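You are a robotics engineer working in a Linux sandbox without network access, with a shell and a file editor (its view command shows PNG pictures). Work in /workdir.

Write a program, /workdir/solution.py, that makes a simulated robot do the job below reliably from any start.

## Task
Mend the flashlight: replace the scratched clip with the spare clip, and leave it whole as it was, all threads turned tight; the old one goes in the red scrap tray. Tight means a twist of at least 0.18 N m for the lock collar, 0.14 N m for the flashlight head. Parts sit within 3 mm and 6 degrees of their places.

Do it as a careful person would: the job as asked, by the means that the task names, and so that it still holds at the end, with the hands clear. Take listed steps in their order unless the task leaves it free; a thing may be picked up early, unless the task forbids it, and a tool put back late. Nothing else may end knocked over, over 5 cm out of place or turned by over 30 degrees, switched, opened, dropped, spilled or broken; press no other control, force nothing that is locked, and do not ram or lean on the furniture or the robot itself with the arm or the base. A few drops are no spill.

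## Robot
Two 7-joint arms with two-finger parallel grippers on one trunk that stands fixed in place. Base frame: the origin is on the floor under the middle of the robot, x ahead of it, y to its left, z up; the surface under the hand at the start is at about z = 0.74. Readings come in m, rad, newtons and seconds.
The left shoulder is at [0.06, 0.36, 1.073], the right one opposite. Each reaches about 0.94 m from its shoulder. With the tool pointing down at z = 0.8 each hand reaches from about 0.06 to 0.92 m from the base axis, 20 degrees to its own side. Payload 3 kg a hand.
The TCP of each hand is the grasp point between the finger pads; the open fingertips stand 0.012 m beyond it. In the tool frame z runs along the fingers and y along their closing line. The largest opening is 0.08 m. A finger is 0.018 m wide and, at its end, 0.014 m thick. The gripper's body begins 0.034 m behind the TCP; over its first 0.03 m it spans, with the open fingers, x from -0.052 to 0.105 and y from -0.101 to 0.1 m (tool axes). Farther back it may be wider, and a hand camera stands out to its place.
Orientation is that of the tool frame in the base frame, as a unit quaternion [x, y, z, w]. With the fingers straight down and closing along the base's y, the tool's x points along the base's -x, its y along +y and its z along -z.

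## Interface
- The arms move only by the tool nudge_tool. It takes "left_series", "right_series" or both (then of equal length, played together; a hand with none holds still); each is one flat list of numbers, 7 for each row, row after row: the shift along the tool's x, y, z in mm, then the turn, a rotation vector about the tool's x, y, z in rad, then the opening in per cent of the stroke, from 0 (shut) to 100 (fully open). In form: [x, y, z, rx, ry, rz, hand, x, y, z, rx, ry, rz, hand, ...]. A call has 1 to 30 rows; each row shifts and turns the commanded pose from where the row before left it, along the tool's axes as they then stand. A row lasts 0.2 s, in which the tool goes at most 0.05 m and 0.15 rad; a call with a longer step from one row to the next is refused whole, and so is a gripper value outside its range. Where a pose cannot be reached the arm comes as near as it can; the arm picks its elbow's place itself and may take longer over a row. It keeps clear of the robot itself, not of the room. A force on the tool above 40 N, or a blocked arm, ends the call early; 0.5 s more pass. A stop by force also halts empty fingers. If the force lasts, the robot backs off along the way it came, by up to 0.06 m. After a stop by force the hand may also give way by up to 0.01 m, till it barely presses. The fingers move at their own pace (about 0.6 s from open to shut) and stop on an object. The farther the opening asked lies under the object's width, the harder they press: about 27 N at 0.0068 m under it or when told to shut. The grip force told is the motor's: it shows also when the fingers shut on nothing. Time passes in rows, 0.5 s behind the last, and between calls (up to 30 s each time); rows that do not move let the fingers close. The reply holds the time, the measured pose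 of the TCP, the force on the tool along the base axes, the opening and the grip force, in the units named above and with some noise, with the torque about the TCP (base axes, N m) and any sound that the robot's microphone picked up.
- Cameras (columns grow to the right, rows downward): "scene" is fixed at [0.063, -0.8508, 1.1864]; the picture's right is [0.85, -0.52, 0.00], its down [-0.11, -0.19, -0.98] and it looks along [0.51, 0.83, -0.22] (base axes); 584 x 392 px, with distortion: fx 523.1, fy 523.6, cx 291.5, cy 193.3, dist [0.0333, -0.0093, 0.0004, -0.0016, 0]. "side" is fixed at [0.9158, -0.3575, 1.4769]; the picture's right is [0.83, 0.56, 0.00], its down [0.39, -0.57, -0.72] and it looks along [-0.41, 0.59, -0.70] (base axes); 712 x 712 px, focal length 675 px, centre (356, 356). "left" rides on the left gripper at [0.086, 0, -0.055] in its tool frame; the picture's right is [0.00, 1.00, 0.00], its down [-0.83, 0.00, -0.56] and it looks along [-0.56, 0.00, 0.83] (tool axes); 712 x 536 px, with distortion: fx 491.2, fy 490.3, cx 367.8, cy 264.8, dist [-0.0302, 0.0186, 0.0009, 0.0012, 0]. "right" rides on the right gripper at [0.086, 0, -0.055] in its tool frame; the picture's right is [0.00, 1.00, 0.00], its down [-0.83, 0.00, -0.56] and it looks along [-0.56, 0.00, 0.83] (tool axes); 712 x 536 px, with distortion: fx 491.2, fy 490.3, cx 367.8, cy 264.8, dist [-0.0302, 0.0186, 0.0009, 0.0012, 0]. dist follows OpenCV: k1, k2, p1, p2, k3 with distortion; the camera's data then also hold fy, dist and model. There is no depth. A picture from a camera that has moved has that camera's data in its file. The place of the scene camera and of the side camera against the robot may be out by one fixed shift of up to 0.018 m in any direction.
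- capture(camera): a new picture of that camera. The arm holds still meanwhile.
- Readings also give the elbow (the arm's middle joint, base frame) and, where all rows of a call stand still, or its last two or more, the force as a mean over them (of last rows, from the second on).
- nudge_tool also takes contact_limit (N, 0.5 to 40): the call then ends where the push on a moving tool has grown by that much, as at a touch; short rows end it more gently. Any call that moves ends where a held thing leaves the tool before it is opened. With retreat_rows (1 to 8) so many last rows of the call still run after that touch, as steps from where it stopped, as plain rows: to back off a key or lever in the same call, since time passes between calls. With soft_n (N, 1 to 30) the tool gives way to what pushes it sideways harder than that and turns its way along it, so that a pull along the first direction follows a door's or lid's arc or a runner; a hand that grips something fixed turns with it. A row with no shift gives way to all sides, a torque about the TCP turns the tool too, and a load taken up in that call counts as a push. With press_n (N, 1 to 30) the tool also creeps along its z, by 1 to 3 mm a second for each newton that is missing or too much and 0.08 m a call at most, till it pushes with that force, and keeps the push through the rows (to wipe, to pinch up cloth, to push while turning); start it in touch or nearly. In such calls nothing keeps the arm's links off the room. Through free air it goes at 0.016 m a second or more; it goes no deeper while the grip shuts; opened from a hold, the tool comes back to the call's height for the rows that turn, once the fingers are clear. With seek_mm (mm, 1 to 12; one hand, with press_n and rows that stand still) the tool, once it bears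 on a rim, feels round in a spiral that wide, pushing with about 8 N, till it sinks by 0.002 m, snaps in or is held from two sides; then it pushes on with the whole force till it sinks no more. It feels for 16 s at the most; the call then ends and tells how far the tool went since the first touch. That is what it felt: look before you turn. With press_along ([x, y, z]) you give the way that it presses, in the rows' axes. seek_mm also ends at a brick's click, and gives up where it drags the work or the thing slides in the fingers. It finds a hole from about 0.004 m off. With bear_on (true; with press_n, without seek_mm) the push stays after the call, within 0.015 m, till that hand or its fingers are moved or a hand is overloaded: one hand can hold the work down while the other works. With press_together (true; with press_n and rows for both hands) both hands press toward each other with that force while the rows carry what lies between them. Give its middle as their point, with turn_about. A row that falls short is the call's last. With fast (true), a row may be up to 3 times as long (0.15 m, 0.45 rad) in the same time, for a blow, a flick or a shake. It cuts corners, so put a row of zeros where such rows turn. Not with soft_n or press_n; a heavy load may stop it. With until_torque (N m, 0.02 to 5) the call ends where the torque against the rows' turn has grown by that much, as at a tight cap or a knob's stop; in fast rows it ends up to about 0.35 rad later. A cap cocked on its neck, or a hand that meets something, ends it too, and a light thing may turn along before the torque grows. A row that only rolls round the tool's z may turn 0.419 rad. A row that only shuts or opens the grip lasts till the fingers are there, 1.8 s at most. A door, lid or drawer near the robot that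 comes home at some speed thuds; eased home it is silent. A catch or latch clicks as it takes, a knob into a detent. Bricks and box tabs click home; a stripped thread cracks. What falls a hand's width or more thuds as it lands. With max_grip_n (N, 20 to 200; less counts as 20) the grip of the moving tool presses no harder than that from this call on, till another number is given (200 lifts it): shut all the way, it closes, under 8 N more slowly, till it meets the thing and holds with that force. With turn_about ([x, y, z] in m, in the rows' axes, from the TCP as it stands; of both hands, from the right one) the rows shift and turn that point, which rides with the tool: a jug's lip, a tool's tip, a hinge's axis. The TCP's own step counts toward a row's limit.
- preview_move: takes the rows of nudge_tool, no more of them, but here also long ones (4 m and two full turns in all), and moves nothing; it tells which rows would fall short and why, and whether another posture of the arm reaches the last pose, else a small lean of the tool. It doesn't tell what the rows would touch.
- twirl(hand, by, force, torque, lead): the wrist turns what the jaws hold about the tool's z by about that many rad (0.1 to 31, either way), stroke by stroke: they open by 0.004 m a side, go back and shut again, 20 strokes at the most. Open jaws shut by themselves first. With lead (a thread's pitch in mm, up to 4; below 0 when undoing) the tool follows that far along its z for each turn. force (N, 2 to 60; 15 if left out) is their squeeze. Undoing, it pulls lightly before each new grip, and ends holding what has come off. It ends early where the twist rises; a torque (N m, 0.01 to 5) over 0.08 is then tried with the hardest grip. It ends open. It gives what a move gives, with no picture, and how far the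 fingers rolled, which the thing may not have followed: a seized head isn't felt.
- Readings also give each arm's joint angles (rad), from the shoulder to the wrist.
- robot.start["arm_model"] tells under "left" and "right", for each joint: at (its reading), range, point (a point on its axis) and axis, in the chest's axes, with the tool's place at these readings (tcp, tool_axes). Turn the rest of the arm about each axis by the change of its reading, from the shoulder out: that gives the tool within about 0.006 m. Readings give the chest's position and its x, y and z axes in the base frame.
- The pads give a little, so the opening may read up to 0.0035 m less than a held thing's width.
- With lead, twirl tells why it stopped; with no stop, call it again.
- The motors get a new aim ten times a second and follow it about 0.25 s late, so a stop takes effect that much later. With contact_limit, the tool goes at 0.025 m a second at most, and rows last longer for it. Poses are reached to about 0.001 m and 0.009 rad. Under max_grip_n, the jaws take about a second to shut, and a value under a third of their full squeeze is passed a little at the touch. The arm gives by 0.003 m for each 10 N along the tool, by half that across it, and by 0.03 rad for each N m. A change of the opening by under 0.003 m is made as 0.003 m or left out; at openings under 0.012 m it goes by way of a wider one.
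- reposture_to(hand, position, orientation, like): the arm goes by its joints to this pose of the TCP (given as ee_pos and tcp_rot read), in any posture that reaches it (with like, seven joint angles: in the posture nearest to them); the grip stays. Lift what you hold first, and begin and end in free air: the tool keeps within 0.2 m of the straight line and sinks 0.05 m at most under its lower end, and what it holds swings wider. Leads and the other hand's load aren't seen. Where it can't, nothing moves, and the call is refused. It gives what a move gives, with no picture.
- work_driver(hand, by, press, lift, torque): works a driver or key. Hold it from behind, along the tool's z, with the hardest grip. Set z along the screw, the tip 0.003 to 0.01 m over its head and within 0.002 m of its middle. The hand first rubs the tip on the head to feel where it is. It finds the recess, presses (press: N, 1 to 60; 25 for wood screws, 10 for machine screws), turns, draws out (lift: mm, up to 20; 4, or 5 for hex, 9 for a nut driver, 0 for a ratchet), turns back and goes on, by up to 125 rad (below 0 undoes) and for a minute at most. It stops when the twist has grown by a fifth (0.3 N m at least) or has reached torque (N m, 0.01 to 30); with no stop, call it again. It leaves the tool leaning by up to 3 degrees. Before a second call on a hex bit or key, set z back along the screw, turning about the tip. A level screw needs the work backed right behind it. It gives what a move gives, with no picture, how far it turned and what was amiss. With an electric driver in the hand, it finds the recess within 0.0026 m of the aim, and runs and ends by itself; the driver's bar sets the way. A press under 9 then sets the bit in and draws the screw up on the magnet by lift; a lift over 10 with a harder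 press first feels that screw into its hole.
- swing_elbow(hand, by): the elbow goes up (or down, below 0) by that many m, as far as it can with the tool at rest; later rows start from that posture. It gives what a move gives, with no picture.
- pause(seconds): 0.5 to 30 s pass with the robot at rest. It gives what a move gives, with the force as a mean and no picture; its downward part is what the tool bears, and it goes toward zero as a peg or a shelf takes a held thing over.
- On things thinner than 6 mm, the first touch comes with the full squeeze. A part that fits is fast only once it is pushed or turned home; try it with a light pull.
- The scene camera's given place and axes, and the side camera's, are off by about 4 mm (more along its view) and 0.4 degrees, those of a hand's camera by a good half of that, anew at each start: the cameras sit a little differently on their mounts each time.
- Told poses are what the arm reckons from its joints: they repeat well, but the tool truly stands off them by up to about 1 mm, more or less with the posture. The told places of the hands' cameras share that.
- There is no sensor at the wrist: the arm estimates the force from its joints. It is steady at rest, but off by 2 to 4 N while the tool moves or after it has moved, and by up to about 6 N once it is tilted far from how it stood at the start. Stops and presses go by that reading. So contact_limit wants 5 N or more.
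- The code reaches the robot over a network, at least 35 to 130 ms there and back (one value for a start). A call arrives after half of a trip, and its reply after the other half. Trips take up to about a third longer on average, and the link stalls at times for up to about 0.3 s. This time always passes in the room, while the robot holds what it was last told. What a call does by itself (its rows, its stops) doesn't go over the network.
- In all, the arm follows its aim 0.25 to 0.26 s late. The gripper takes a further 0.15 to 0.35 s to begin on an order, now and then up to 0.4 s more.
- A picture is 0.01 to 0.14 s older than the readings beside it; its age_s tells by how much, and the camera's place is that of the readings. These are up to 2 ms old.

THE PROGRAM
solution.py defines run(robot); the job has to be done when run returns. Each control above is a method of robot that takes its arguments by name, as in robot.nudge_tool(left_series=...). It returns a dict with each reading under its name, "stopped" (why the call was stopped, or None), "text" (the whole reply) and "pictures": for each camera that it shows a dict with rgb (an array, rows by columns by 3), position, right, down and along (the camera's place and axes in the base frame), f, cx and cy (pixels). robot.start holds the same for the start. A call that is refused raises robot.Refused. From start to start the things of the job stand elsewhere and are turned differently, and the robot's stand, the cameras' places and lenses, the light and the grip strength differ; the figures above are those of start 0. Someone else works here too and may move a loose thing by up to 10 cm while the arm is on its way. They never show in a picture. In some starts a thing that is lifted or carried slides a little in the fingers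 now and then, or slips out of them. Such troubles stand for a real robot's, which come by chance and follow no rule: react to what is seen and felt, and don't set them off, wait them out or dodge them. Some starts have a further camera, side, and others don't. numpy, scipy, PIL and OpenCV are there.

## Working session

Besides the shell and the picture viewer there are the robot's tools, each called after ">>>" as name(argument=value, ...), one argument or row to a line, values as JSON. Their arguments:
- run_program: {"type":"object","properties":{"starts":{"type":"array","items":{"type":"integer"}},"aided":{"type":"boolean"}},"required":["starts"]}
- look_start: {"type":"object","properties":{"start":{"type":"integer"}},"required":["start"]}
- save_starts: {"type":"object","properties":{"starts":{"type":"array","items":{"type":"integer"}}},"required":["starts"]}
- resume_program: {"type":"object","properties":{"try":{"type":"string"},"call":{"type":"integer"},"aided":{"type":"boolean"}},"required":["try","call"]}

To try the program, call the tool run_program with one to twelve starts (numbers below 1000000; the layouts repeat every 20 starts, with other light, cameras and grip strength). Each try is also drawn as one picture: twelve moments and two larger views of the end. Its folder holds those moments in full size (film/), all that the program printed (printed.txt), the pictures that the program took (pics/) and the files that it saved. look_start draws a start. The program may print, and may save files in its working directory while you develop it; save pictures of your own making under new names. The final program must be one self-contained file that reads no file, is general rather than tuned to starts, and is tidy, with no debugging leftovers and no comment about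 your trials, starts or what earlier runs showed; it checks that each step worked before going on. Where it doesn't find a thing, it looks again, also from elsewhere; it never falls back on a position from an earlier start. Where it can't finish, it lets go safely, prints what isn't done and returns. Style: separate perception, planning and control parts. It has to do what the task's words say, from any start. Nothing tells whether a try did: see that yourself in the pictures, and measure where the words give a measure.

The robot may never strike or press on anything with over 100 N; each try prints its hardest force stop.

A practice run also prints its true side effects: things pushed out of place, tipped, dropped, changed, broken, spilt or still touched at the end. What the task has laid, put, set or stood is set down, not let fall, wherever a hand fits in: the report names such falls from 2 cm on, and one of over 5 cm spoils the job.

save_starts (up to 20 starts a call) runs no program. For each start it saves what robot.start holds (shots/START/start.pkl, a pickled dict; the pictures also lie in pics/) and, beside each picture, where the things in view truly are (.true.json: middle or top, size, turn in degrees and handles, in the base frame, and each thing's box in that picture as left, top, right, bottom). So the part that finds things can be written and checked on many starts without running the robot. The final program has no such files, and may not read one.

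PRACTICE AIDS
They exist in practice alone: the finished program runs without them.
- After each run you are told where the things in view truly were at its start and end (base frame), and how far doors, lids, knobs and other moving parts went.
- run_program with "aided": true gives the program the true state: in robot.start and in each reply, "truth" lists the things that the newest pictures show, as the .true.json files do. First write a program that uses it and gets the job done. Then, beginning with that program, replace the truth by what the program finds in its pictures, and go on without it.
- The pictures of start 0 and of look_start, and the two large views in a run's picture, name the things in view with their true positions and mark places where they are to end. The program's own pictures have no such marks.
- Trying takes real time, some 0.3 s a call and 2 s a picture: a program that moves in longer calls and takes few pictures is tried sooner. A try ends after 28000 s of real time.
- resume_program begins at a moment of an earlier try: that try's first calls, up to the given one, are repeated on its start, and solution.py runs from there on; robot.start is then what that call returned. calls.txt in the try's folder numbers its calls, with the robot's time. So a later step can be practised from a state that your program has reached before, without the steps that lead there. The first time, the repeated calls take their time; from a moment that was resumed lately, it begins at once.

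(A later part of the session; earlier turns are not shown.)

>>> run_program(
  starts=[155,58,62,63,65,70,73,77],
  aided=true,
)

```text
start 155: the program ran to its end; ended at 559 s after 338 calls; force stops 0; side effects: none; picture: runs/042_start155/film.png
truly, at the start (base frame, m): flashlight barrel middle [0.755, 0.07, 0.809], turned -90.0 degrees; spare clip middle [0.794, -0.058, 0.79], turned -51.0 degrees; grip ring middle [0.755, 0.07, 0.853], turned -90.0 degrees; lanyard ring middle [0.755, 0.065, 0.86], turned -90.0 degrees; lamp module middle [0.755, 0.07, 0.879], turned -90.0 degrees; lock collar middle [0.755, 0.07, 0.871], turned -90.0 degrees; flashlight head middle [0.755, 0.07, 0.887], turned -90.0 degrees; scratched clip middle [0.753, 0.07, 0.819], turned -90.0 degrees; red scrap tray top [0.686, -0.044, 0.744], turned -92.0 degrees; scrap tray middle [0.686, -0.044, 0.752], turned -92.0 degrees; clip peg middle [0.795, -0.057, 0.781], turned -51.0 degrees
truly, at the end (base frame, m): flashlight barrel middle [0.755, 0.07, 0.809], turned -91.0 degrees; spare clip middle [0.753, 0.071, 0.819], turned -90.0 degrees; grip ring middle [0.755, 0.07, 0.853], turned -108.0 degrees; lanyard ring middle [0.756, 0.065, 0.86], turned -90.0 degrees; lamp module middle [0.755, 0.07, 0.879], turned 33.0 degrees; lock collar middle [0.755, 0.07, 0.871], turned 33.0 degrees; flashlight head middle [0.755, 0.07, 0.887], turned 33.0 degrees; scratched clip middle [0.694, -0.044, 0.746], turned 90.0 degrees; red scrap tray top [0.687, -0.044, 0.744], turned -92.0 degrees; scrap tray middle [0.687, -0.044, 0.752], turned -92.0 degrees; clip peg middle [0.795, -0.057, 0.781], turned -51.0 degrees
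Trying again: the spare clip slipped out.
Trying again: the lanyard ring slipped out.
The flashlight is mended.

start 58: the program ran to its end; ended at 494 s after 290 calls; force stops 0; side effects: none; picture: runs/042_start58/film.png
truly, at the start (base frame, m): flashlight barrel middle [0.755, 0.07, 0.809], turned -90.0 degrees; spare clip middle [0.833, -0.058, 0.79], turned -127.0 degrees; grip ring middle [0.755, 0.07, 0.853], turned -90.0 degrees; lanyard ring middle [0.755, 0.065, 0.86], turned -90.0 degrees; lamp module middle [0.755, 0.07, 0.879], turned -90.0 degrees; lock collar middle [0.755, 0.07, 0.871], turned -90.0 degrees; flashlight head middle [0.755, 0.07, 0.887], turned -90.0 degrees; scratched clip middle [0.753, 0.07, 0.819], turned -90.0 degrees; red scrap tray top [0.66, -0.08, 0.744], turned -90.0 degrees; scrap tray middle [0.66, -0.08, 0.752], turned -90.0 degrees
truly, at the end (base frame, m): flashlight barrel middle [0.755, 0.07, 0.809], turned -91.0 degrees; spare clip middle [0.754, 0.069, 0.819], turned -90.0 degrees; grip ring middle [0.755, 0.07, 0.853], turned -91.0 degrees; lanyard ring middle [0.755, 0.064, 0.86], turned -90.0 degrees; lamp module middle [0.755, 0.07, 0.879], turned 38.0 degrees; lock collar middle [0.755, 0.07, 0.871], turned 38.0 degrees; flashlight head middle [0.755, 0.07, 0.887], turned 38.0 degrees; scratched clip middle [0.667, -0.08, 0.746], turned 90.0 degrees; red scrap tray top [0.662, -0.08, 0.744], turned -90.0 degrees; scrap tray middle [0.662, -0.08, 0.752], turned -90.0 degrees; clip peg middle [0.835, -0.059, 0.781], turned -127.0 degrees
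Trying again: the right arm was stopped: the held thing left the tool (injected).
The flashlight is mended.

start 62: the program ran to its end; ended at 465 s after 264 calls; force stops 0; side effects: none; picture: runs/042_start62/film.png
truly, at the start (base frame, m): flashlight barrel middle [0.755, 0.17, 0.809], turned -90.0 degrees; spare clip middle [0.803, 0.076, 0.79], turned -104.0 degrees; grip ring middle [0.755, 0.17, 0.853], turned -90.0 degrees; lanyard ring middle [0.755, 0.165, 0.86], turned -90.0 degrees; lamp module middle [0.755, 0.17, 0.879], turned -90.0 degrees; lock collar middle [0.755, 0.17, 0.871], turned -90.0 degrees; flashlight head middle [0.755, 0.17, 0.887], turned -90.0 degrees; scratched clip middle [0.753, 0.17, 0.819], turned -90.0 degrees; red scrap tray top [0.66, 0.02, 0.744], turned -90.0 degrees; scrap tray middle [0.66, 0.02, 0.752], turned -90.0 degrees
truly, at the end (base frame, m): flashlight barrel middle [0.755, 0.17, 0.809], turned -91.0 degrees; spare clip middle [0.753, 0.171, 0.819], turned -89.0 degrees; grip ring middle [0.755, 0.17, 0.853], turned -91.0 degrees; lanyard ring middle [0.755, 0.165, 0.86], turned -89.0 degrees; lamp module middle [0.755, 0.17, 0.879], turned 7.0 degrees; lock collar middle [0.755, 0.17, 0.871], turned 8.0 degrees; flashlight head middle [0.755, 0.17, 0.887], turned 8.0 degrees; scratched clip middle [0.666, 0.021, 0.748], turned 90.0 degrees; red scrap tray top [0.66, 0.02, 0.744], turned -90.0 degrees; clip peg middle [0.805, 0.075, 0.781], turned -104.0 degrees; scrap tray middle [0.66, 0.02, 0.752], turned -90.0 degrees
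Trying again: the left arm was stopped: the held thing left the tool (injected).
The flashlight is mended.

start 63: the program ran to its end; ended at 508 s after 318 calls; force stops 0; side effects: old clip was dropped, not set down; picture: runs/042_start63/film.png
truly, at the start (base frame, m): flashlight barrel middle [0.755, 0.07, 0.809], turned -90.0 degrees; spare clip middle [0.773, -0.165, 0.79], turned -66.0 degrees; grip ring middle [0.755, 0.07, 0.853], turned -90.0 degrees; lanyard ring middle [0.755, 0.065, 0.86], turned -90.0 degrees; lamp module middle [0.755, 0.07, 0.879], turned -90.0 degrees; lock collar middle [0.755, 0.07, 0.871], turned -90.0 degrees; flashlight head middle [0.755, 0.07, 0.887], turned -90.0 degrees; scratched clip middle [0.753, 0.07, 0.819], turned -90.0 degrees; red scrap tray top [0.66, -0.08, 0.744], turned -90.0 degrees; scrap tray middle [0.66, -0.08, 0.752], turned -90.0 degrees; clip peg middle [0.775, -0.165, 0.781], turned -66.0 degrees
truly, at the end (base frame, m): flashlight barrel middle [0.755, 0.07, 0.809], turned -90.0 degrees; spare clip middle [0.753, 0.07, 0.819], turned -89.0 degrees; grip ring middle [0.755, 0.07, 0.853], turned -93.0 degrees; lanyard ring middle [0.756, 0.065, 0.86], turned -89.0 degrees; lamp module middle [0.755, 0.069, 0.879], turned 25.0 degrees; lock collar middle [0.755, 0.07, 0.871], turned 24.0 degrees; flashlight head middle [0.755, 0.07, 0.887], turned 24.0 degrees; scratched clip middle [0.69, -0.056, 0.778], turned -124.0 degrees; red scrap tray top [0.66, -0.08, 0.744], turned -90.0 degrees; scrap tray middle [0.66, -0.08, 0.752], turned -90.0 degrees; clip peg middle [0.775, -0.165, 0.781], turned -66.0 degrees; leaflet middle [0.98, -0.057, 0.873], turned -94.0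 degrees
Trying again: the left arm was stopped: the held thing left the tool (injected).
Trying again: the spare clip slipped out.
The flashlight is mended.

start 65: the program ran to its end; ended at 760 s after 350 calls; force stops 0; side effects: none; picture: runs/042_start65/film.png
truly, at the start (base frame, m): flashlight barrel middle [0.755, 0.02, 0.809], turned -90.0 degrees; spare clip middle [0.805, -0.084, 0.79], turned -65.0 degrees; grip ring middle [0.755, 0.02, 0.853], turned -90.0 degrees; lanyard ring middle [0.755, 0.015, 0.86], turned -90.0 degrees; lamp module middle [0.755, 0.02, 0.879], turned -90.0 degrees; lock collar middle [0.755, 0.02, 0.871], turned -90.0 degrees; flashlight head middle [0.755, 0.02, 0.887], turned -90.0 degrees; scratched clip middle [0.753, 0.02, 0.819], turned -90.0 degrees; red scrap tray top [0.677, -0.073, 0.744], turned 78.0 degrees
truly, at the end (base frame, m): flashlight barrel middle [0.755, 0.02, 0.809], turned -89.0 degrees; spare clip middle [0.805, -0.084, 0.79], turned -65.0 degrees; grip ring middle [0.589, 0.117, 0.744], turned -85.0 degrees; lanyard ring middle [0.791, 0.151, 0.743], turned -140.0 degrees; lamp module middle [0.688, 0.137, 0.756], turned 71.0 degrees; lock collar middle [0.688, 0.136, 0.748], turned 72.0 degrees; flashlight head middle [0.688, 0.136, 0.765], turned 72.0 degrees; scratched clip middle [0.595, 0.016, 0.77], turned 142.0 degrees; red scrap tray top [0.678, -0.073, 0.744], turned 77.0 degrees
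Trying again: the left arm was stopped: the held thing left the tool (injected).
Trying again: the fingers did not close on the scratched clip.
Trying again: the fingers did not close on the scratched clip.
Trying again: the fingers did not close on the scratched clip.
Trying again: the fingers did not close on the scratched clip.
Trying again: the fingers did not get hold of the scratched clip.
Trying again: the fingers did not close on the scratched clip.
Trying again: the fingers did not close on the scratched clip.
Trying again: the fingers did not close on the scratched clip.
Stopped: the scratched clip could not be put on the tray. Not done: lay the scratched clip in the tray; fit the spare clip; put back the grip ring; put back the lanyard ring; put back the top; screw the top tight; see that the scratched clip is still in the tray; see that clip and lanyard eye point as they did.

start 70: the program ran to its end; ended at 1298 s after 541 calls; force stops 0; side effects: old clip was dropped, not set down; picture: runs/042_start70/film.png
truly, at the start (base frame, m): flashlight barrel middle [0.755, 0.07, 0.809], turned -90.0 degrees; spare clip middle [0.81, -0.082, 0.79], turned -103.0 degrees; grip ring middle [0.755, 0.07, 0.853], turned -90.0 degrees; lanyard ring middle [0.755, 0.065, 0.86], turned -90.0 degrees; lamp module middle [0.755, 0.07, 0.879], turned -90.0 degrees; lock collar middle [0.755, 0.07, 0.871], turned -90.0 degrees; flashlight head middle [0.755, 0.07, 0.887], turned -90.0 degrees; scratched clip middle [0.753, 0.07, 0.819], turned -90.0 degrees; red scrap tray top [0.66, -0.08, 0.744], turned -90.0 degrees; scrap tray middle [0.66, -0.08, 0.752], turned -90.0 degrees
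truly, at the end (base frame, m): flashlight barrel middle [0.755, 0.07, 0.809], turned -89.0 degrees; spare clip middle [0.81, -0.082, 0.79], turned -103.0 degrees; grip ring middle [0.809, 0.164, 0.744], turned -86.0 degrees; lanyard ring middle [0.757, 0.228, 0.743], turned -92.0 degrees; lamp module middle [0.66, 0.125, 0.756], turned 52.0 degrees; lock collar middle [0.66, 0.125, 0.748], turned 52.0 degrees; flashlight head middle [0.66, 0.125, 0.765], turned 52.0 degrees; scratched clip middle [0.744, -0.278, 0.756], turned -149.0 degrees; red scrap tray top [0.66, -0.08, 0.744], turned -90.0 degrees
Trying again: the grip ring slipped out.
Trying again: the left arm was stopped: the held thing left the tool (injected).
Trying again: the scratched clip is nowhere to be seen.
Trying again: the scratched clip is nowhere to be seen.
Trying again: no hand can get at the scratched clip.
Trying again: the scratched clip is nowhere to be seen.
Trying again: the scratched clip is nowhere to be seen.
Trying again: the scratched clip is nowhere to be seen.
Trying again: the scratched clip is nowhere to be seen.
Trying again: the scratched clip is nowhere to be seen.
Stopped: no hand can get at the scratched clip. Not done: lay the scratched clip in the tray; fit the spare clip; put back the grip ring; put back the lanyard ring; put back the top; screw the top tight; see that the scratched clip is still in the tray; see that clip and lanyard eye point as they did.

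start 73: the program ran to its end; ended at 627 s after 409 calls; force stops 0; side effects: old clip was dropped, not set down; picture: runs/042_start73/film.png
truly, at the start (base frame, m): flashlight barrel middle [0.755, 0.02, 0.809], turned -90.0 degrees; spare clip middle [0.861, -0.119, 0.79], turned -127.0 degrees; grip ring middle [0.755, 0.02, 0.853], turned -90.0 degrees; lanyard ring middle [0.755, 0.015, 0.86], turned -90.0 degrees; lamp module middle [0.755, 0.02, 0.879], turned -90.0 degrees; lock collar middle [0.755, 0.02, 0.871], turned -90.0 degrees; flashlight head middle [0.755, 0.02, 0.887], turned -90.0 degrees; scratched clip middle [0.753, 0.02, 0.819], turned -90.0 degrees; red scrap tray top [0.716, -0.144, 0.744], turned -99.0 degrees; scrap tray middle [0.716, -0.144, 0.752], turned -99.0 degrees
truly, at the end (base frame, m): flashlight barrel middle [0.755, 0.02, 0.809], turned -90.0 degrees; spare clip middle [0.753, 0.02, 0.819], turned -90.0 degrees; grip ring middle [0.755, 0.021, 0.853], turned -90.0 degrees; lanyard ring middle [0.755, 0.015, 0.86], turned -85.0 degrees; lamp module middle [0.755, 0.02, 0.879], turned 45.0 degrees; lock collar middle [0.755, 0.02, 0.871], turned 48.0 degrees; flashlight head middle [0.755, 0.02, 0.887], turned 48.0 degrees; scratched clip middle [0.694, -0.136, 0.76], turned -13.0 degrees; red scrap tray top [0.716, -0.142, 0.744], turned -99.0 degrees; scrap tray middle [0.716, -0.142, 0.752], turned -99.0 degrees; clip peg middle [0.862, -0.121, 0.781], turned -127.0 degrees
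Trying again: the lanyard ring slipped out.
Trying again: the left arm was stopped: the held thing left the tool (injected).
Trying again: the right arm was stopped: the held thing left the tool (injected).
The flashlight is mended.

start 77: the program ran to its end; ended at 752 s after 337 calls; force stops 0; side effects: none; picture: runs/042_start77/film.png
truly, at the start (base frame, m): flashlight barrel middle [0.705, -0.03, 0.809], turned -90.0 degrees; spare clip middle [0.77, -0.19, 0.79], turned -108.0 degrees; grip ring middle [0.705, -0.03, 0.853], turned -90.0 degrees; lanyard ring middle [0.705, -0.035, 0.86], turned -90.0 degrees; lamp module middle [0.705, -0.03, 0.879], turned -90.0 degrees; lock collar middle [0.705, -0.03, 0.871], turned -90.0 degrees; flashlight head middle [0.705, -0.03, 0.887], turned -90.0 degrees; scratched clip middle [0.703, -0.03, 0.819], turned -90.0 degrees; red scrap tray top [0.791, 0.016, 0.744], turned 105.0 degrees; clip peg middle [0.772, -0.19, 0.781], turned -108.0 degrees; short ruler middle [0.807, -0.585, 0.826], turned -90.0 degrees; plinth middle [0.83, -0.425, 0.754], turned -97.0 degrees; plinth middle [0.815, -0.495, 0.754], turned -86.0 degrees; plinth middle [0.915, -0.425, 0.754], turned -88.0 degrees; plinth middle [0.895, -0.495, 0.754], turned -81.0 degrees
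truly, at the end (base frame, m): flashlight barrel middle [0.705, -0.03, 0.809], turned -89.0 degrees; spare clip middle [0.608, 0.073, 0.756], turned 21.0 degrees; grip ring middle [0.589, -0.144, 0.744], turned -111.0 degrees; lanyard ring middle [0.625, 0.109, 0.743], turned -80.0 degrees; lamp module middle [0.596, -0.03, 0.756], turned -74.0 degrees; lock collar middle [0.596, -0.03, 0.748], turned -73.0 degrees; flashlight head middle [0.596, -0.03, 0.765], turned -73.0 degrees; scratched clip middle [0.801, 0.021, 0.746], turned 120.0 degrees; red scrap tray top [0.794, 0.017, 0.744], turned 105.0 degrees
Trying again: the right arm was stopped: the held thing left the tool (injected).
Trying again: the spare clip is not seen where it should be.
Stopped: the spare clip could not be put on the flashlight. Not done: fit the spare clip; put back the grip ring; put back the lanyard ring; put back the top; screw the top tight; see that the scratched clip is still in the tray; see that clip and lanyard eye point as they did.
```

```bash
cd /workdir; for s in 77 65; do echo == $s; sed -n '/INJECT/,$p' runs/042_start$s/log.txt | grep "INJECT\|PRINT\|locate\|plan_\|choose_place\|set_fingers<\(close_on\|nip\)\|fit_grasp\|lower<set_down\|lower<lay" | cut -c1-185 | head -48; done
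```

```text
== 77
INJECT spare clip [706.4 -54.3 942.8] y1.3 l0.3
PRINT Trying again: the right arm was stopped: the held thing left the tool (injected).
      locate ('spare clip', '[628.8 -179.0 757.4] y-144.0 t89.8', 0.91)
      plan_pick ('spare clip', 'right', '[2.4 -2.7 7.4] y-48.3 l65.0', 'world', '[633.1 -184.9 761.0] y126.2 l24.8')
#144 t277 r set_fingers<close_on<take [633.0 -185.3 761.0] y126.3 l24.8 gap33.1 G33 Fz 0.7 Tz -0.02  
      choose_place ('bench', '[566.3 49.6 797.2] y-111.7 t5.3', 'tool', '[563.6 48.6 805.2] y-160.0 l59.8')
      fit_grasp spare clip sup 0.77 change mm [ 1.  0. -1.] deg [-0.1 -0.1  0.2] -> [566.3 49.3 858.8] y-111.5 t5.6
#149 t290 r lower<set_down<put_on_bench<put [563.2 49.2 804.8] y-160.2 l59.9 gap33.1 G33 Fz 1.4 Tz -0.03 STOP the force on the tool changed by as much as was asked; the c 
      plan_pick None
      plan_nip ('spare clip', 'right', '[616.6 61.0 740.0] y14.7 t0.0', 'world', '[615.4 61.5 752.8] y105.0 l0.0', 'open 47')
PRINT Trying again: the spare clip is not seen where it should be.
      locate ('spare clip', '[617.0 54.1 757.7] y19.0 t89.8', 0.85)
      plan_pick ('spare clip', 'right', '[2.7 2.9 5.0] y47.3 l80.0', 'world', '[618.6 49.4 761.6] y108.8 l9.8')
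#180 t363 r set_fingers<close_on<take [618.4 49.2 761.7] y108.5 l9.6 gap33.1 G33 Fz 0.5 Tz -0.02  
      choose_place ('bench', '[566.6 50.4 797.7] y49.8 t25.2', 'tool', '[566.4 51.9 804.1] y100.0 l55.1')
      fit_grasp spare clip sup 0.83 change mm [ 0.2 -0.1 -0.1] deg [-0.1  1.   0. ] -> [567.2 50.8 858.4] y50.1 t24.3
#185 t374 r lower<set_down<put_on_bench<put [566.5 52.2 803.3] y100.2 l54.1 gap33.1 G33 Fz 1.4 Tz 0.2 STOP the force on the tool changed by as much as was asked; the c 
      locate ('spare clip', '[545.5 18.2 757.4] y-155.0 t89.8', 0.95)
      plan_pick ('spare clip', 'right', '[2.6 -2.9 5.0] y-48.1 l80.0', 'world', '[547.6 13.7 761.3] y115.2 l9.8')
#201 t411 r set_fingers<close_on<take [548.0 13.7 761.4] y115.1 l9.9 gap33.1 G33 Fz 0.6 Tz 0.11  
      choose_place ('bench', '[587.3 37.7 798.3] y-150.3 t20.0', 'tool', '[585.4 38.4 804.6] y160.0 l59.9')
      fit_grasp spare clip sup 0.86 change mm [ 0.1  0.1 -0.6] deg [ 0.1  1.  -0. ] -> [586.5 38.4 859.3] y-150.4 t18.8
#206 t422 r lower<set_down<put_on_bench<put [587.2 37.6 804.0] y160.1 l58.7 gap33.1 G33 Fz 1.1 Tz -0.02 STOP the force on the tool changed by as much as was asked; the c 
      locate ('spare clip', '[599.8 18.3 757.4] y-138.1 t90.0', 0.94)
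      plan_pick ('spare clip', 'right', '[2.6 -3.0 0.7] y-48.6 l100.0', 'world', '[600.3 17.7 761.3] y131.9 l10.0')
#222 t462 r set_fingers<close_on<take [600.3 17.9 761.5] y132.0 l10.3 gap33.6 G33 Fz 0.2 Tz -0.03  
      choose_place ('bench', '[547.2 67.0 793.2] y-103.7 t40.5', 'tool', '[544.7 66.1 796.3] y-160.0 l59.8')
      fit_grasp spare clip sup 0.85 change mm [-0.   0.1 -1.3] deg [-0.   1.   0.7] -> [546.2 66.4 853.5] y-104.5 t39.5
#227 t473 r lower<set_down<put_on_bench<put [546.5 66.9 795.6] y-159.4 l59.0 gap33.6 G33 Fz -0.3 Tz -0.28 STOP the force on the tool changed by as much as was asked; the c 
      locate ('spare clip', '[586.0 225.2 745.3] y11.2 t88.0', 0.39)
      locate ('spare clip', '[497.3 119.9 681.9] y71.1 t90.7', 0.28)
      locate ('spare clip', '[492.1 85.3 753.5] y95.5 t94.4', 0.42)
      locate ('spare clip', '[707.9 -32.8 789.1] y4.3 t3.3', 0.27)
      locate ('spare clip', '[685.0 -75.8 776.9] y-77.8 t84.0', 0.36)
      locate ('spare clip', '[738.7 -45.2 753.6] y88.4 t90.2', 0.56)
      locate ('spare clip', '[552.4 60.4 757.2] y-86.0 t90.3', 0.9)
      plan_pick ('spare clip', 'right', '[2.5 -2.8 6.7] y-48.9 l70.0', 'world', '[559.1 60.8 760.9] y-176.3 l20.3')
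#272 t596 r set_fingers<close_on<take [559.3 60.2 760.4] y-176.2 l20.1 gap33.6 G33 Fz 0.3 Tz 0.05  
      choose_place ('bench', '[587.4 37.2 798.0] y-150.6 t10.6', 'tool', '[585.6 37.9 805.4] y160.0 l59.7')
      fit_grasp spare clip sup 0.78 change mm [-0.4  0.1 -1.5] deg [-0.2 -1.  -1.2] -> [586.1 38.2 858.9] y-149.8 t11.8
#277 t607 r lower<set_down<put_on_bench<put [586.8 37.4 804.9] y159.2 l60.9 gap33.6 G32 Fz 1.9 Tz -0.11 STOP the force on the tool changed by as much as was asked; the c 
      locate ('spare clip', '[573.5 25.0 754.8] y-167.9 t61.4', 0.83)
      plan_pick ('spare clip', 'right', '[-2.9 -2.2 7.4] y-143.4 l65.0', 'world', '[571.9 20.6 761.5] y69.4 l3.6')
#293 t647 r set_fingers<close_on<take [572.0 20.0 761.7] y69.4 l3.8 gap33.9 G33 Fz -0.2 Tz -0.04  
      choose_place ('bench', '[559.6 71.9 767.4] y-28.9 t50.0', 'tool', '[563.1 73.2 775.2] y-160.0 l15.2')
      fit_grasp spare clip sup 0.63 change mm [ 0.2  0.  -0.3] deg [ 0.   8.  -0.1] -> [559.3 71.9 828.2] y-24.9 t42.0
      choose_place ('bench', '[559.6 71.9 767.4] y-28.9 t50.0', 'tool', '[563.9 73.6 774.3] y-160.0 l7.1')
      fit_grasp spare clip sup 0.45 change mm [ 0.1  0.  -0.1] deg [0.  0.6 0.2] -> [559.9 72.3 827.0] y-28.0 t49.1
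== 65
INJECT scratched clip [660.5 -61.2 945.8] y178.4 l25.1
PRINT Trying again: the left arm was stopped: the held thing left the tool (injected).
      locate ('scratched clip', '[623.1 -150.5 746.2] y-138.4 t178.6', 0.65)
      plan_pick ('scratched clip', 'left', '[1.7 0.0 -14.8] y0.0 l155.0', 'world', '[621.5 -151.8 761.0] y41.5 l26.3')
#128 t248 l set_fingers<close_on<take [621.6 -151.4 760.7] y41.6 l26.2 gap0.0 G20 Fz 0.6 Tz 0.19  
PRINT Trying again: the fingers did not close on the scratched clip.
      locate ('scratched clip', '[623.0 -150.5 746.4] y-137.8 t179.1', 0.62)
      plan_pick ('scratched clip', 'left', '[1.7 0.0 -14.8] y0.0 l155.0', 'world', '[621.5 -151.6 761.2] y42.2 l25.5')
#150 t297 l set_fingers<close_on<take [621.7 -151.4 761.9] y42.4 l25.5 gap0.0 G20 Fz 0.4 Tz -0.13  
PRINT Trying again: the fingers did not close on the scratched clip.
      locate ('scratched clip', '[622.5 -150.8 747.3] y-136.6 t176.2', 0.66)
      plan_pick None
      plan_nip ('scratched clip', 'left', '[622.5 -150.8 747.3] y-136.6 t176.2', 'world', '[631.9 -141.9 808.8] y-135.0 l0.0', 'open 20')
#171 t345 l set_fingers<nip<take [631.6 -141.2 809.2] y-135.0 l0.3 gap9.0 G25 Fz -1.1 Tz 0.08  
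      choose_place ('bench', '[648.3 48.1 745.1] y3.4 t176.4', 'tool', '[635.2 47.6 806.5] y5.0 l0.3')
#175 t361 l lower<lay_in_the_open<put_on_bench<put [635.1 47.1 809.1] y5.0 l0.6 gap9.0 G25 Fz 0.1 Tz 0.03 STOP the force on the tool changed by as much as was asked; the c 
      locate ('scratched clip', '[647.9 49.3 743.0] y-123.3 t2.5', 0.54)
      locate ('scratched clip', '[729.5 55.0 758.8] y16.1 t91.7', 0.38)
      locate ('scratched clip', '[647.7 49.3 746.3] y9.1 t178.3', 0.71)
      plan_pick None
      plan_nip ('scratched clip', 'left', '[647.7 49.3 746.3] y9.1 t178.3', 'world', '[628.8 48.0 806.6] y-30.0 l0.0', 'open 19')
#204 t425 l set_fingers<nip<take [629.6 47.4 808.8] y-30.2 l0.2 gap0.9 G25 Fz 3.0 Tz 0.28  
      choose_place ('bench', '[596.0 20.0 744.6] y8.9 t178.1', 'tool', '[577.2 19.0 805.0] y-30.3 l0.2')
#208 t437 l lower<lay_in_the_open<put_on_bench<put [577.0 19.5 810.4] y-30.3 l0.2 gap0.9 G25 Fz -0.1 Tz -0.03 STOP the force on the tool changed by as much as was asked; the c 
      locate ('scratched clip', '[595.1 17.9 744.6] y51.4 t179.8', 0.67)
      plan_pick ('scratched clip', 'left', '[1.7 0.0 -14.8] y0.0 l155.0', 'world', '[596.2 19.3 759.5] y-128.6 l25.2')
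#230 t485 l set_fingers<close_on<take [596.2 18.9 759.8] y-128.5 l25.3 gap0.0 G20 Fz -0.8 Tz 0.11  
PRINT Trying again: the fingers did not close on the scratched clip.
      locate ('scratched clip', '[595.3 18.0 745.0] y52.9 t179.1', 0.57)
      plan_pick ('scratched clip', 'left', '[1.7 0.0 -14.8] y0.0 l155.0', 'world', '[596.1 19.3 759.9] y-127.1 l24.3')
#252 t536 l set_fingers<close_on<take [595.9 18.9 759.7] y-127.1 l24.3 gap0.0 G20 Fz -1.7 Tz -0.01  
PRINT Trying again: the fingers did not close on the scratched clip.
      locate ('scratched clip', '[594.8 17.7 746.6] y55.0 t176.0', 0.62)
      plan_pick None
      plan_nip ('scratched clip', 'left', '[594.8 17.7 746.6] y55.0 t176.0', 'world', '[584.0 10.2 809.7] y-105.0 l17.2', 'open 20')
#273 t583 l set_fingers<nip<take [584.1 11.1 810.0] y-105.2 l16.9 gap0.0 G18 Fz -0.7 Tz 0.06  
#274 t584 l set_fingers<nip<take [584.1 11.0 810.0] y-105.2 l16.9 gap20.1 G0 Fz -0.7 Tz 0.06  
PRINT Trying again: the fingers did not get hold of the scratched clip.
      locate ('scratched clip', '[595.1 18.0 746.2] y50.8 t179.2', 0.57)
      plan_pick ('scratched clip', 'left', '[1.7 0.0 -14.8] y0.0 l155.0', 'world', '[596.1 19.1 761.0] y-129.2 l24.3')
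#297 t636 l set_fingers<close_on<take [596.2 19.3 761.5] y-129.1 l24.3 gap0.0 G20 Fz -1.3 Tz 0.01  
PRINT Trying again: the fingers did not close on the scratched clip.
      locate ('scratched clip', '[595.2 18.2 745.9] y55.2 t178.5', 0.71)
      plan_pick ('scratched clip', 'left', '[1.7 0.0 -14.8] y0.0 l155.0', 'world', '[595.7 19.6 760.8] y-124.8 l24.4')
#319 t686 l set_fingers<close_on<take [595.9 20.2 761.2] y-124.4 l24.5 gap0.0 G20 Fz 0.2 Tz -0.15  
PRINT Trying again: the fingers did not close on the scratched clip.
      locate ('scratched clip', '[595.0 17.5 742.4] y177.2 t6.5', 0.62)
      locate ('scratched clip', '[595.1 17.9 746.2] y53.3 t178.1', 0.79)
```

```bash
cd /workdir; for s in 70 155 58 62 63 73; do echo == $s; sed -n '/INJECT/,$p' runs/042_start$s/log.txt | grep "INJECT\|PRINT\|locate\|plan_nip\|set_fingers<nip\|lower<lay" | cut -c1-165 | head -22; done
```

```text
== 70
INJECT grip ring [809.5 165.0 768.3] y19.9 l0.3
PRINT Trying again: the grip ring slipped out.
      locate ('grip ring', '[809.0 164.2 740.0] y-3.4 t1.0', 1.0)
INJECT scratched clip [715.1 22.3 947.5] y-54.9 l21.6
PRINT Trying again: the left arm was stopped: the held thing left the tool (injected).
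      locate ('scratched clip', '[737.6 104.5 754.2] y-0.7 t89.7', 0.39)
      locate ('scratched clip', '[726.6 66.6 739.7] y94.4 t98.0', 0.67)
      locate ('scratched clip', '[755.4 82.9 773.3] y179.6 t90.0', 0.52)
      locate ('scratched clip', '[729.4 73.2 730.3] y97.9 t100.7', 0.69)
      locate ('scratched clip', '[724.5 50.8 754.8] y-85.9 t89.0', 0.64)
      locate ('scratched clip', '[752.8 31.4 792.5] y-9.1 t1.4', 0.26)
      locate ('scratched clip', '[498.0 116.6 764.3] y82.9 t87.7', 0.17)
PRINT Trying again: the scratched clip is nowhere to be seen.
      locate ('scratched clip', '[723.9 87.2 754.1] y-87.7 t85.7', 0.68)
      locate ('scratched clip', '[734.0 35.0 776.1] y-6.9 t99.8', 0.41)
      locate ('scratched clip', '[784.7 86.7 764.4] y-106.1 t73.6', 0.63)
      locate ('scratched clip', '[735.8 99.6 755.4] y5.3 t93.9', 0.49)
      locate ('scratched clip', '[736.9 98.5 756.9] y3.2 t92.8', 0.47)
      locate ('scratched clip', '[784.7 86.0 754.8] y-80.3 t100.4', 0.65)
PRINT Trying again: the scratched clip is nowhere to be seen.
      locate ('scratched clip', '[726.7 85.7 731.3] y-127.1 t95.5', 0.56)
      locate ('scratched clip', '[728.1 39.0 778.2] y10.9 t82.7', 0.46)
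== 155
INJECT spare clip [753.4 70.3 856.6] y2.3 l17.6
PRINT Trying again: the spare clip slipped out.
INJECT lanyard ring [755.8 69.2 880.4] y64.0 l1.5
PRINT Trying again: the lanyard ring slipped out.
PRINT The flashlight is mended.
== 58
INJECT spare clip [753.5 69.5 923.0] y17.7 l24.3
PRINT Trying again: the right arm was stopped: the held thing left the tool (injected).
PRINT The flashlight is mended.
== 62
INJECT spare clip [754.8 170.6 909.8] y1.9 l6.3
PRINT Trying again: the left arm was stopped: the held thing left the tool (injected).
PRINT The flashlight is mended.
== 63
INJECT scratched clip [635.4 -80.0 938.9] y179.9 l27.3
PRINT Trying again: the left arm was stopped: the held thing left the tool (injected).
INJECT spare clip [753.8 70.7 878.1] y1.9 l17.6
PRINT Trying again: the spare clip slipped out.
PRINT The flashlight is mended.
== 73
INJECT lanyard ring [782.8 131.7 753.4] y-80.0 l0.7
PRINT Trying again: the lanyard ring slipped out.
      locate ('lanyard ring', '[783.3 130.9 739.8] y10.4 t0.6', 0.92)
INJECT scratched clip [708.7 -99.0 946.3] y-146.4 l24.3
PRINT Trying again: the left arm was stopped: the held thing left the tool (injected).
INJECT spare clip [752.3 18.2 887.8] y31.7 l24.9
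PRINT Trying again: the right arm was stopped: the held thing left the tool (injected).
PRINT The flashlight is mended.
```

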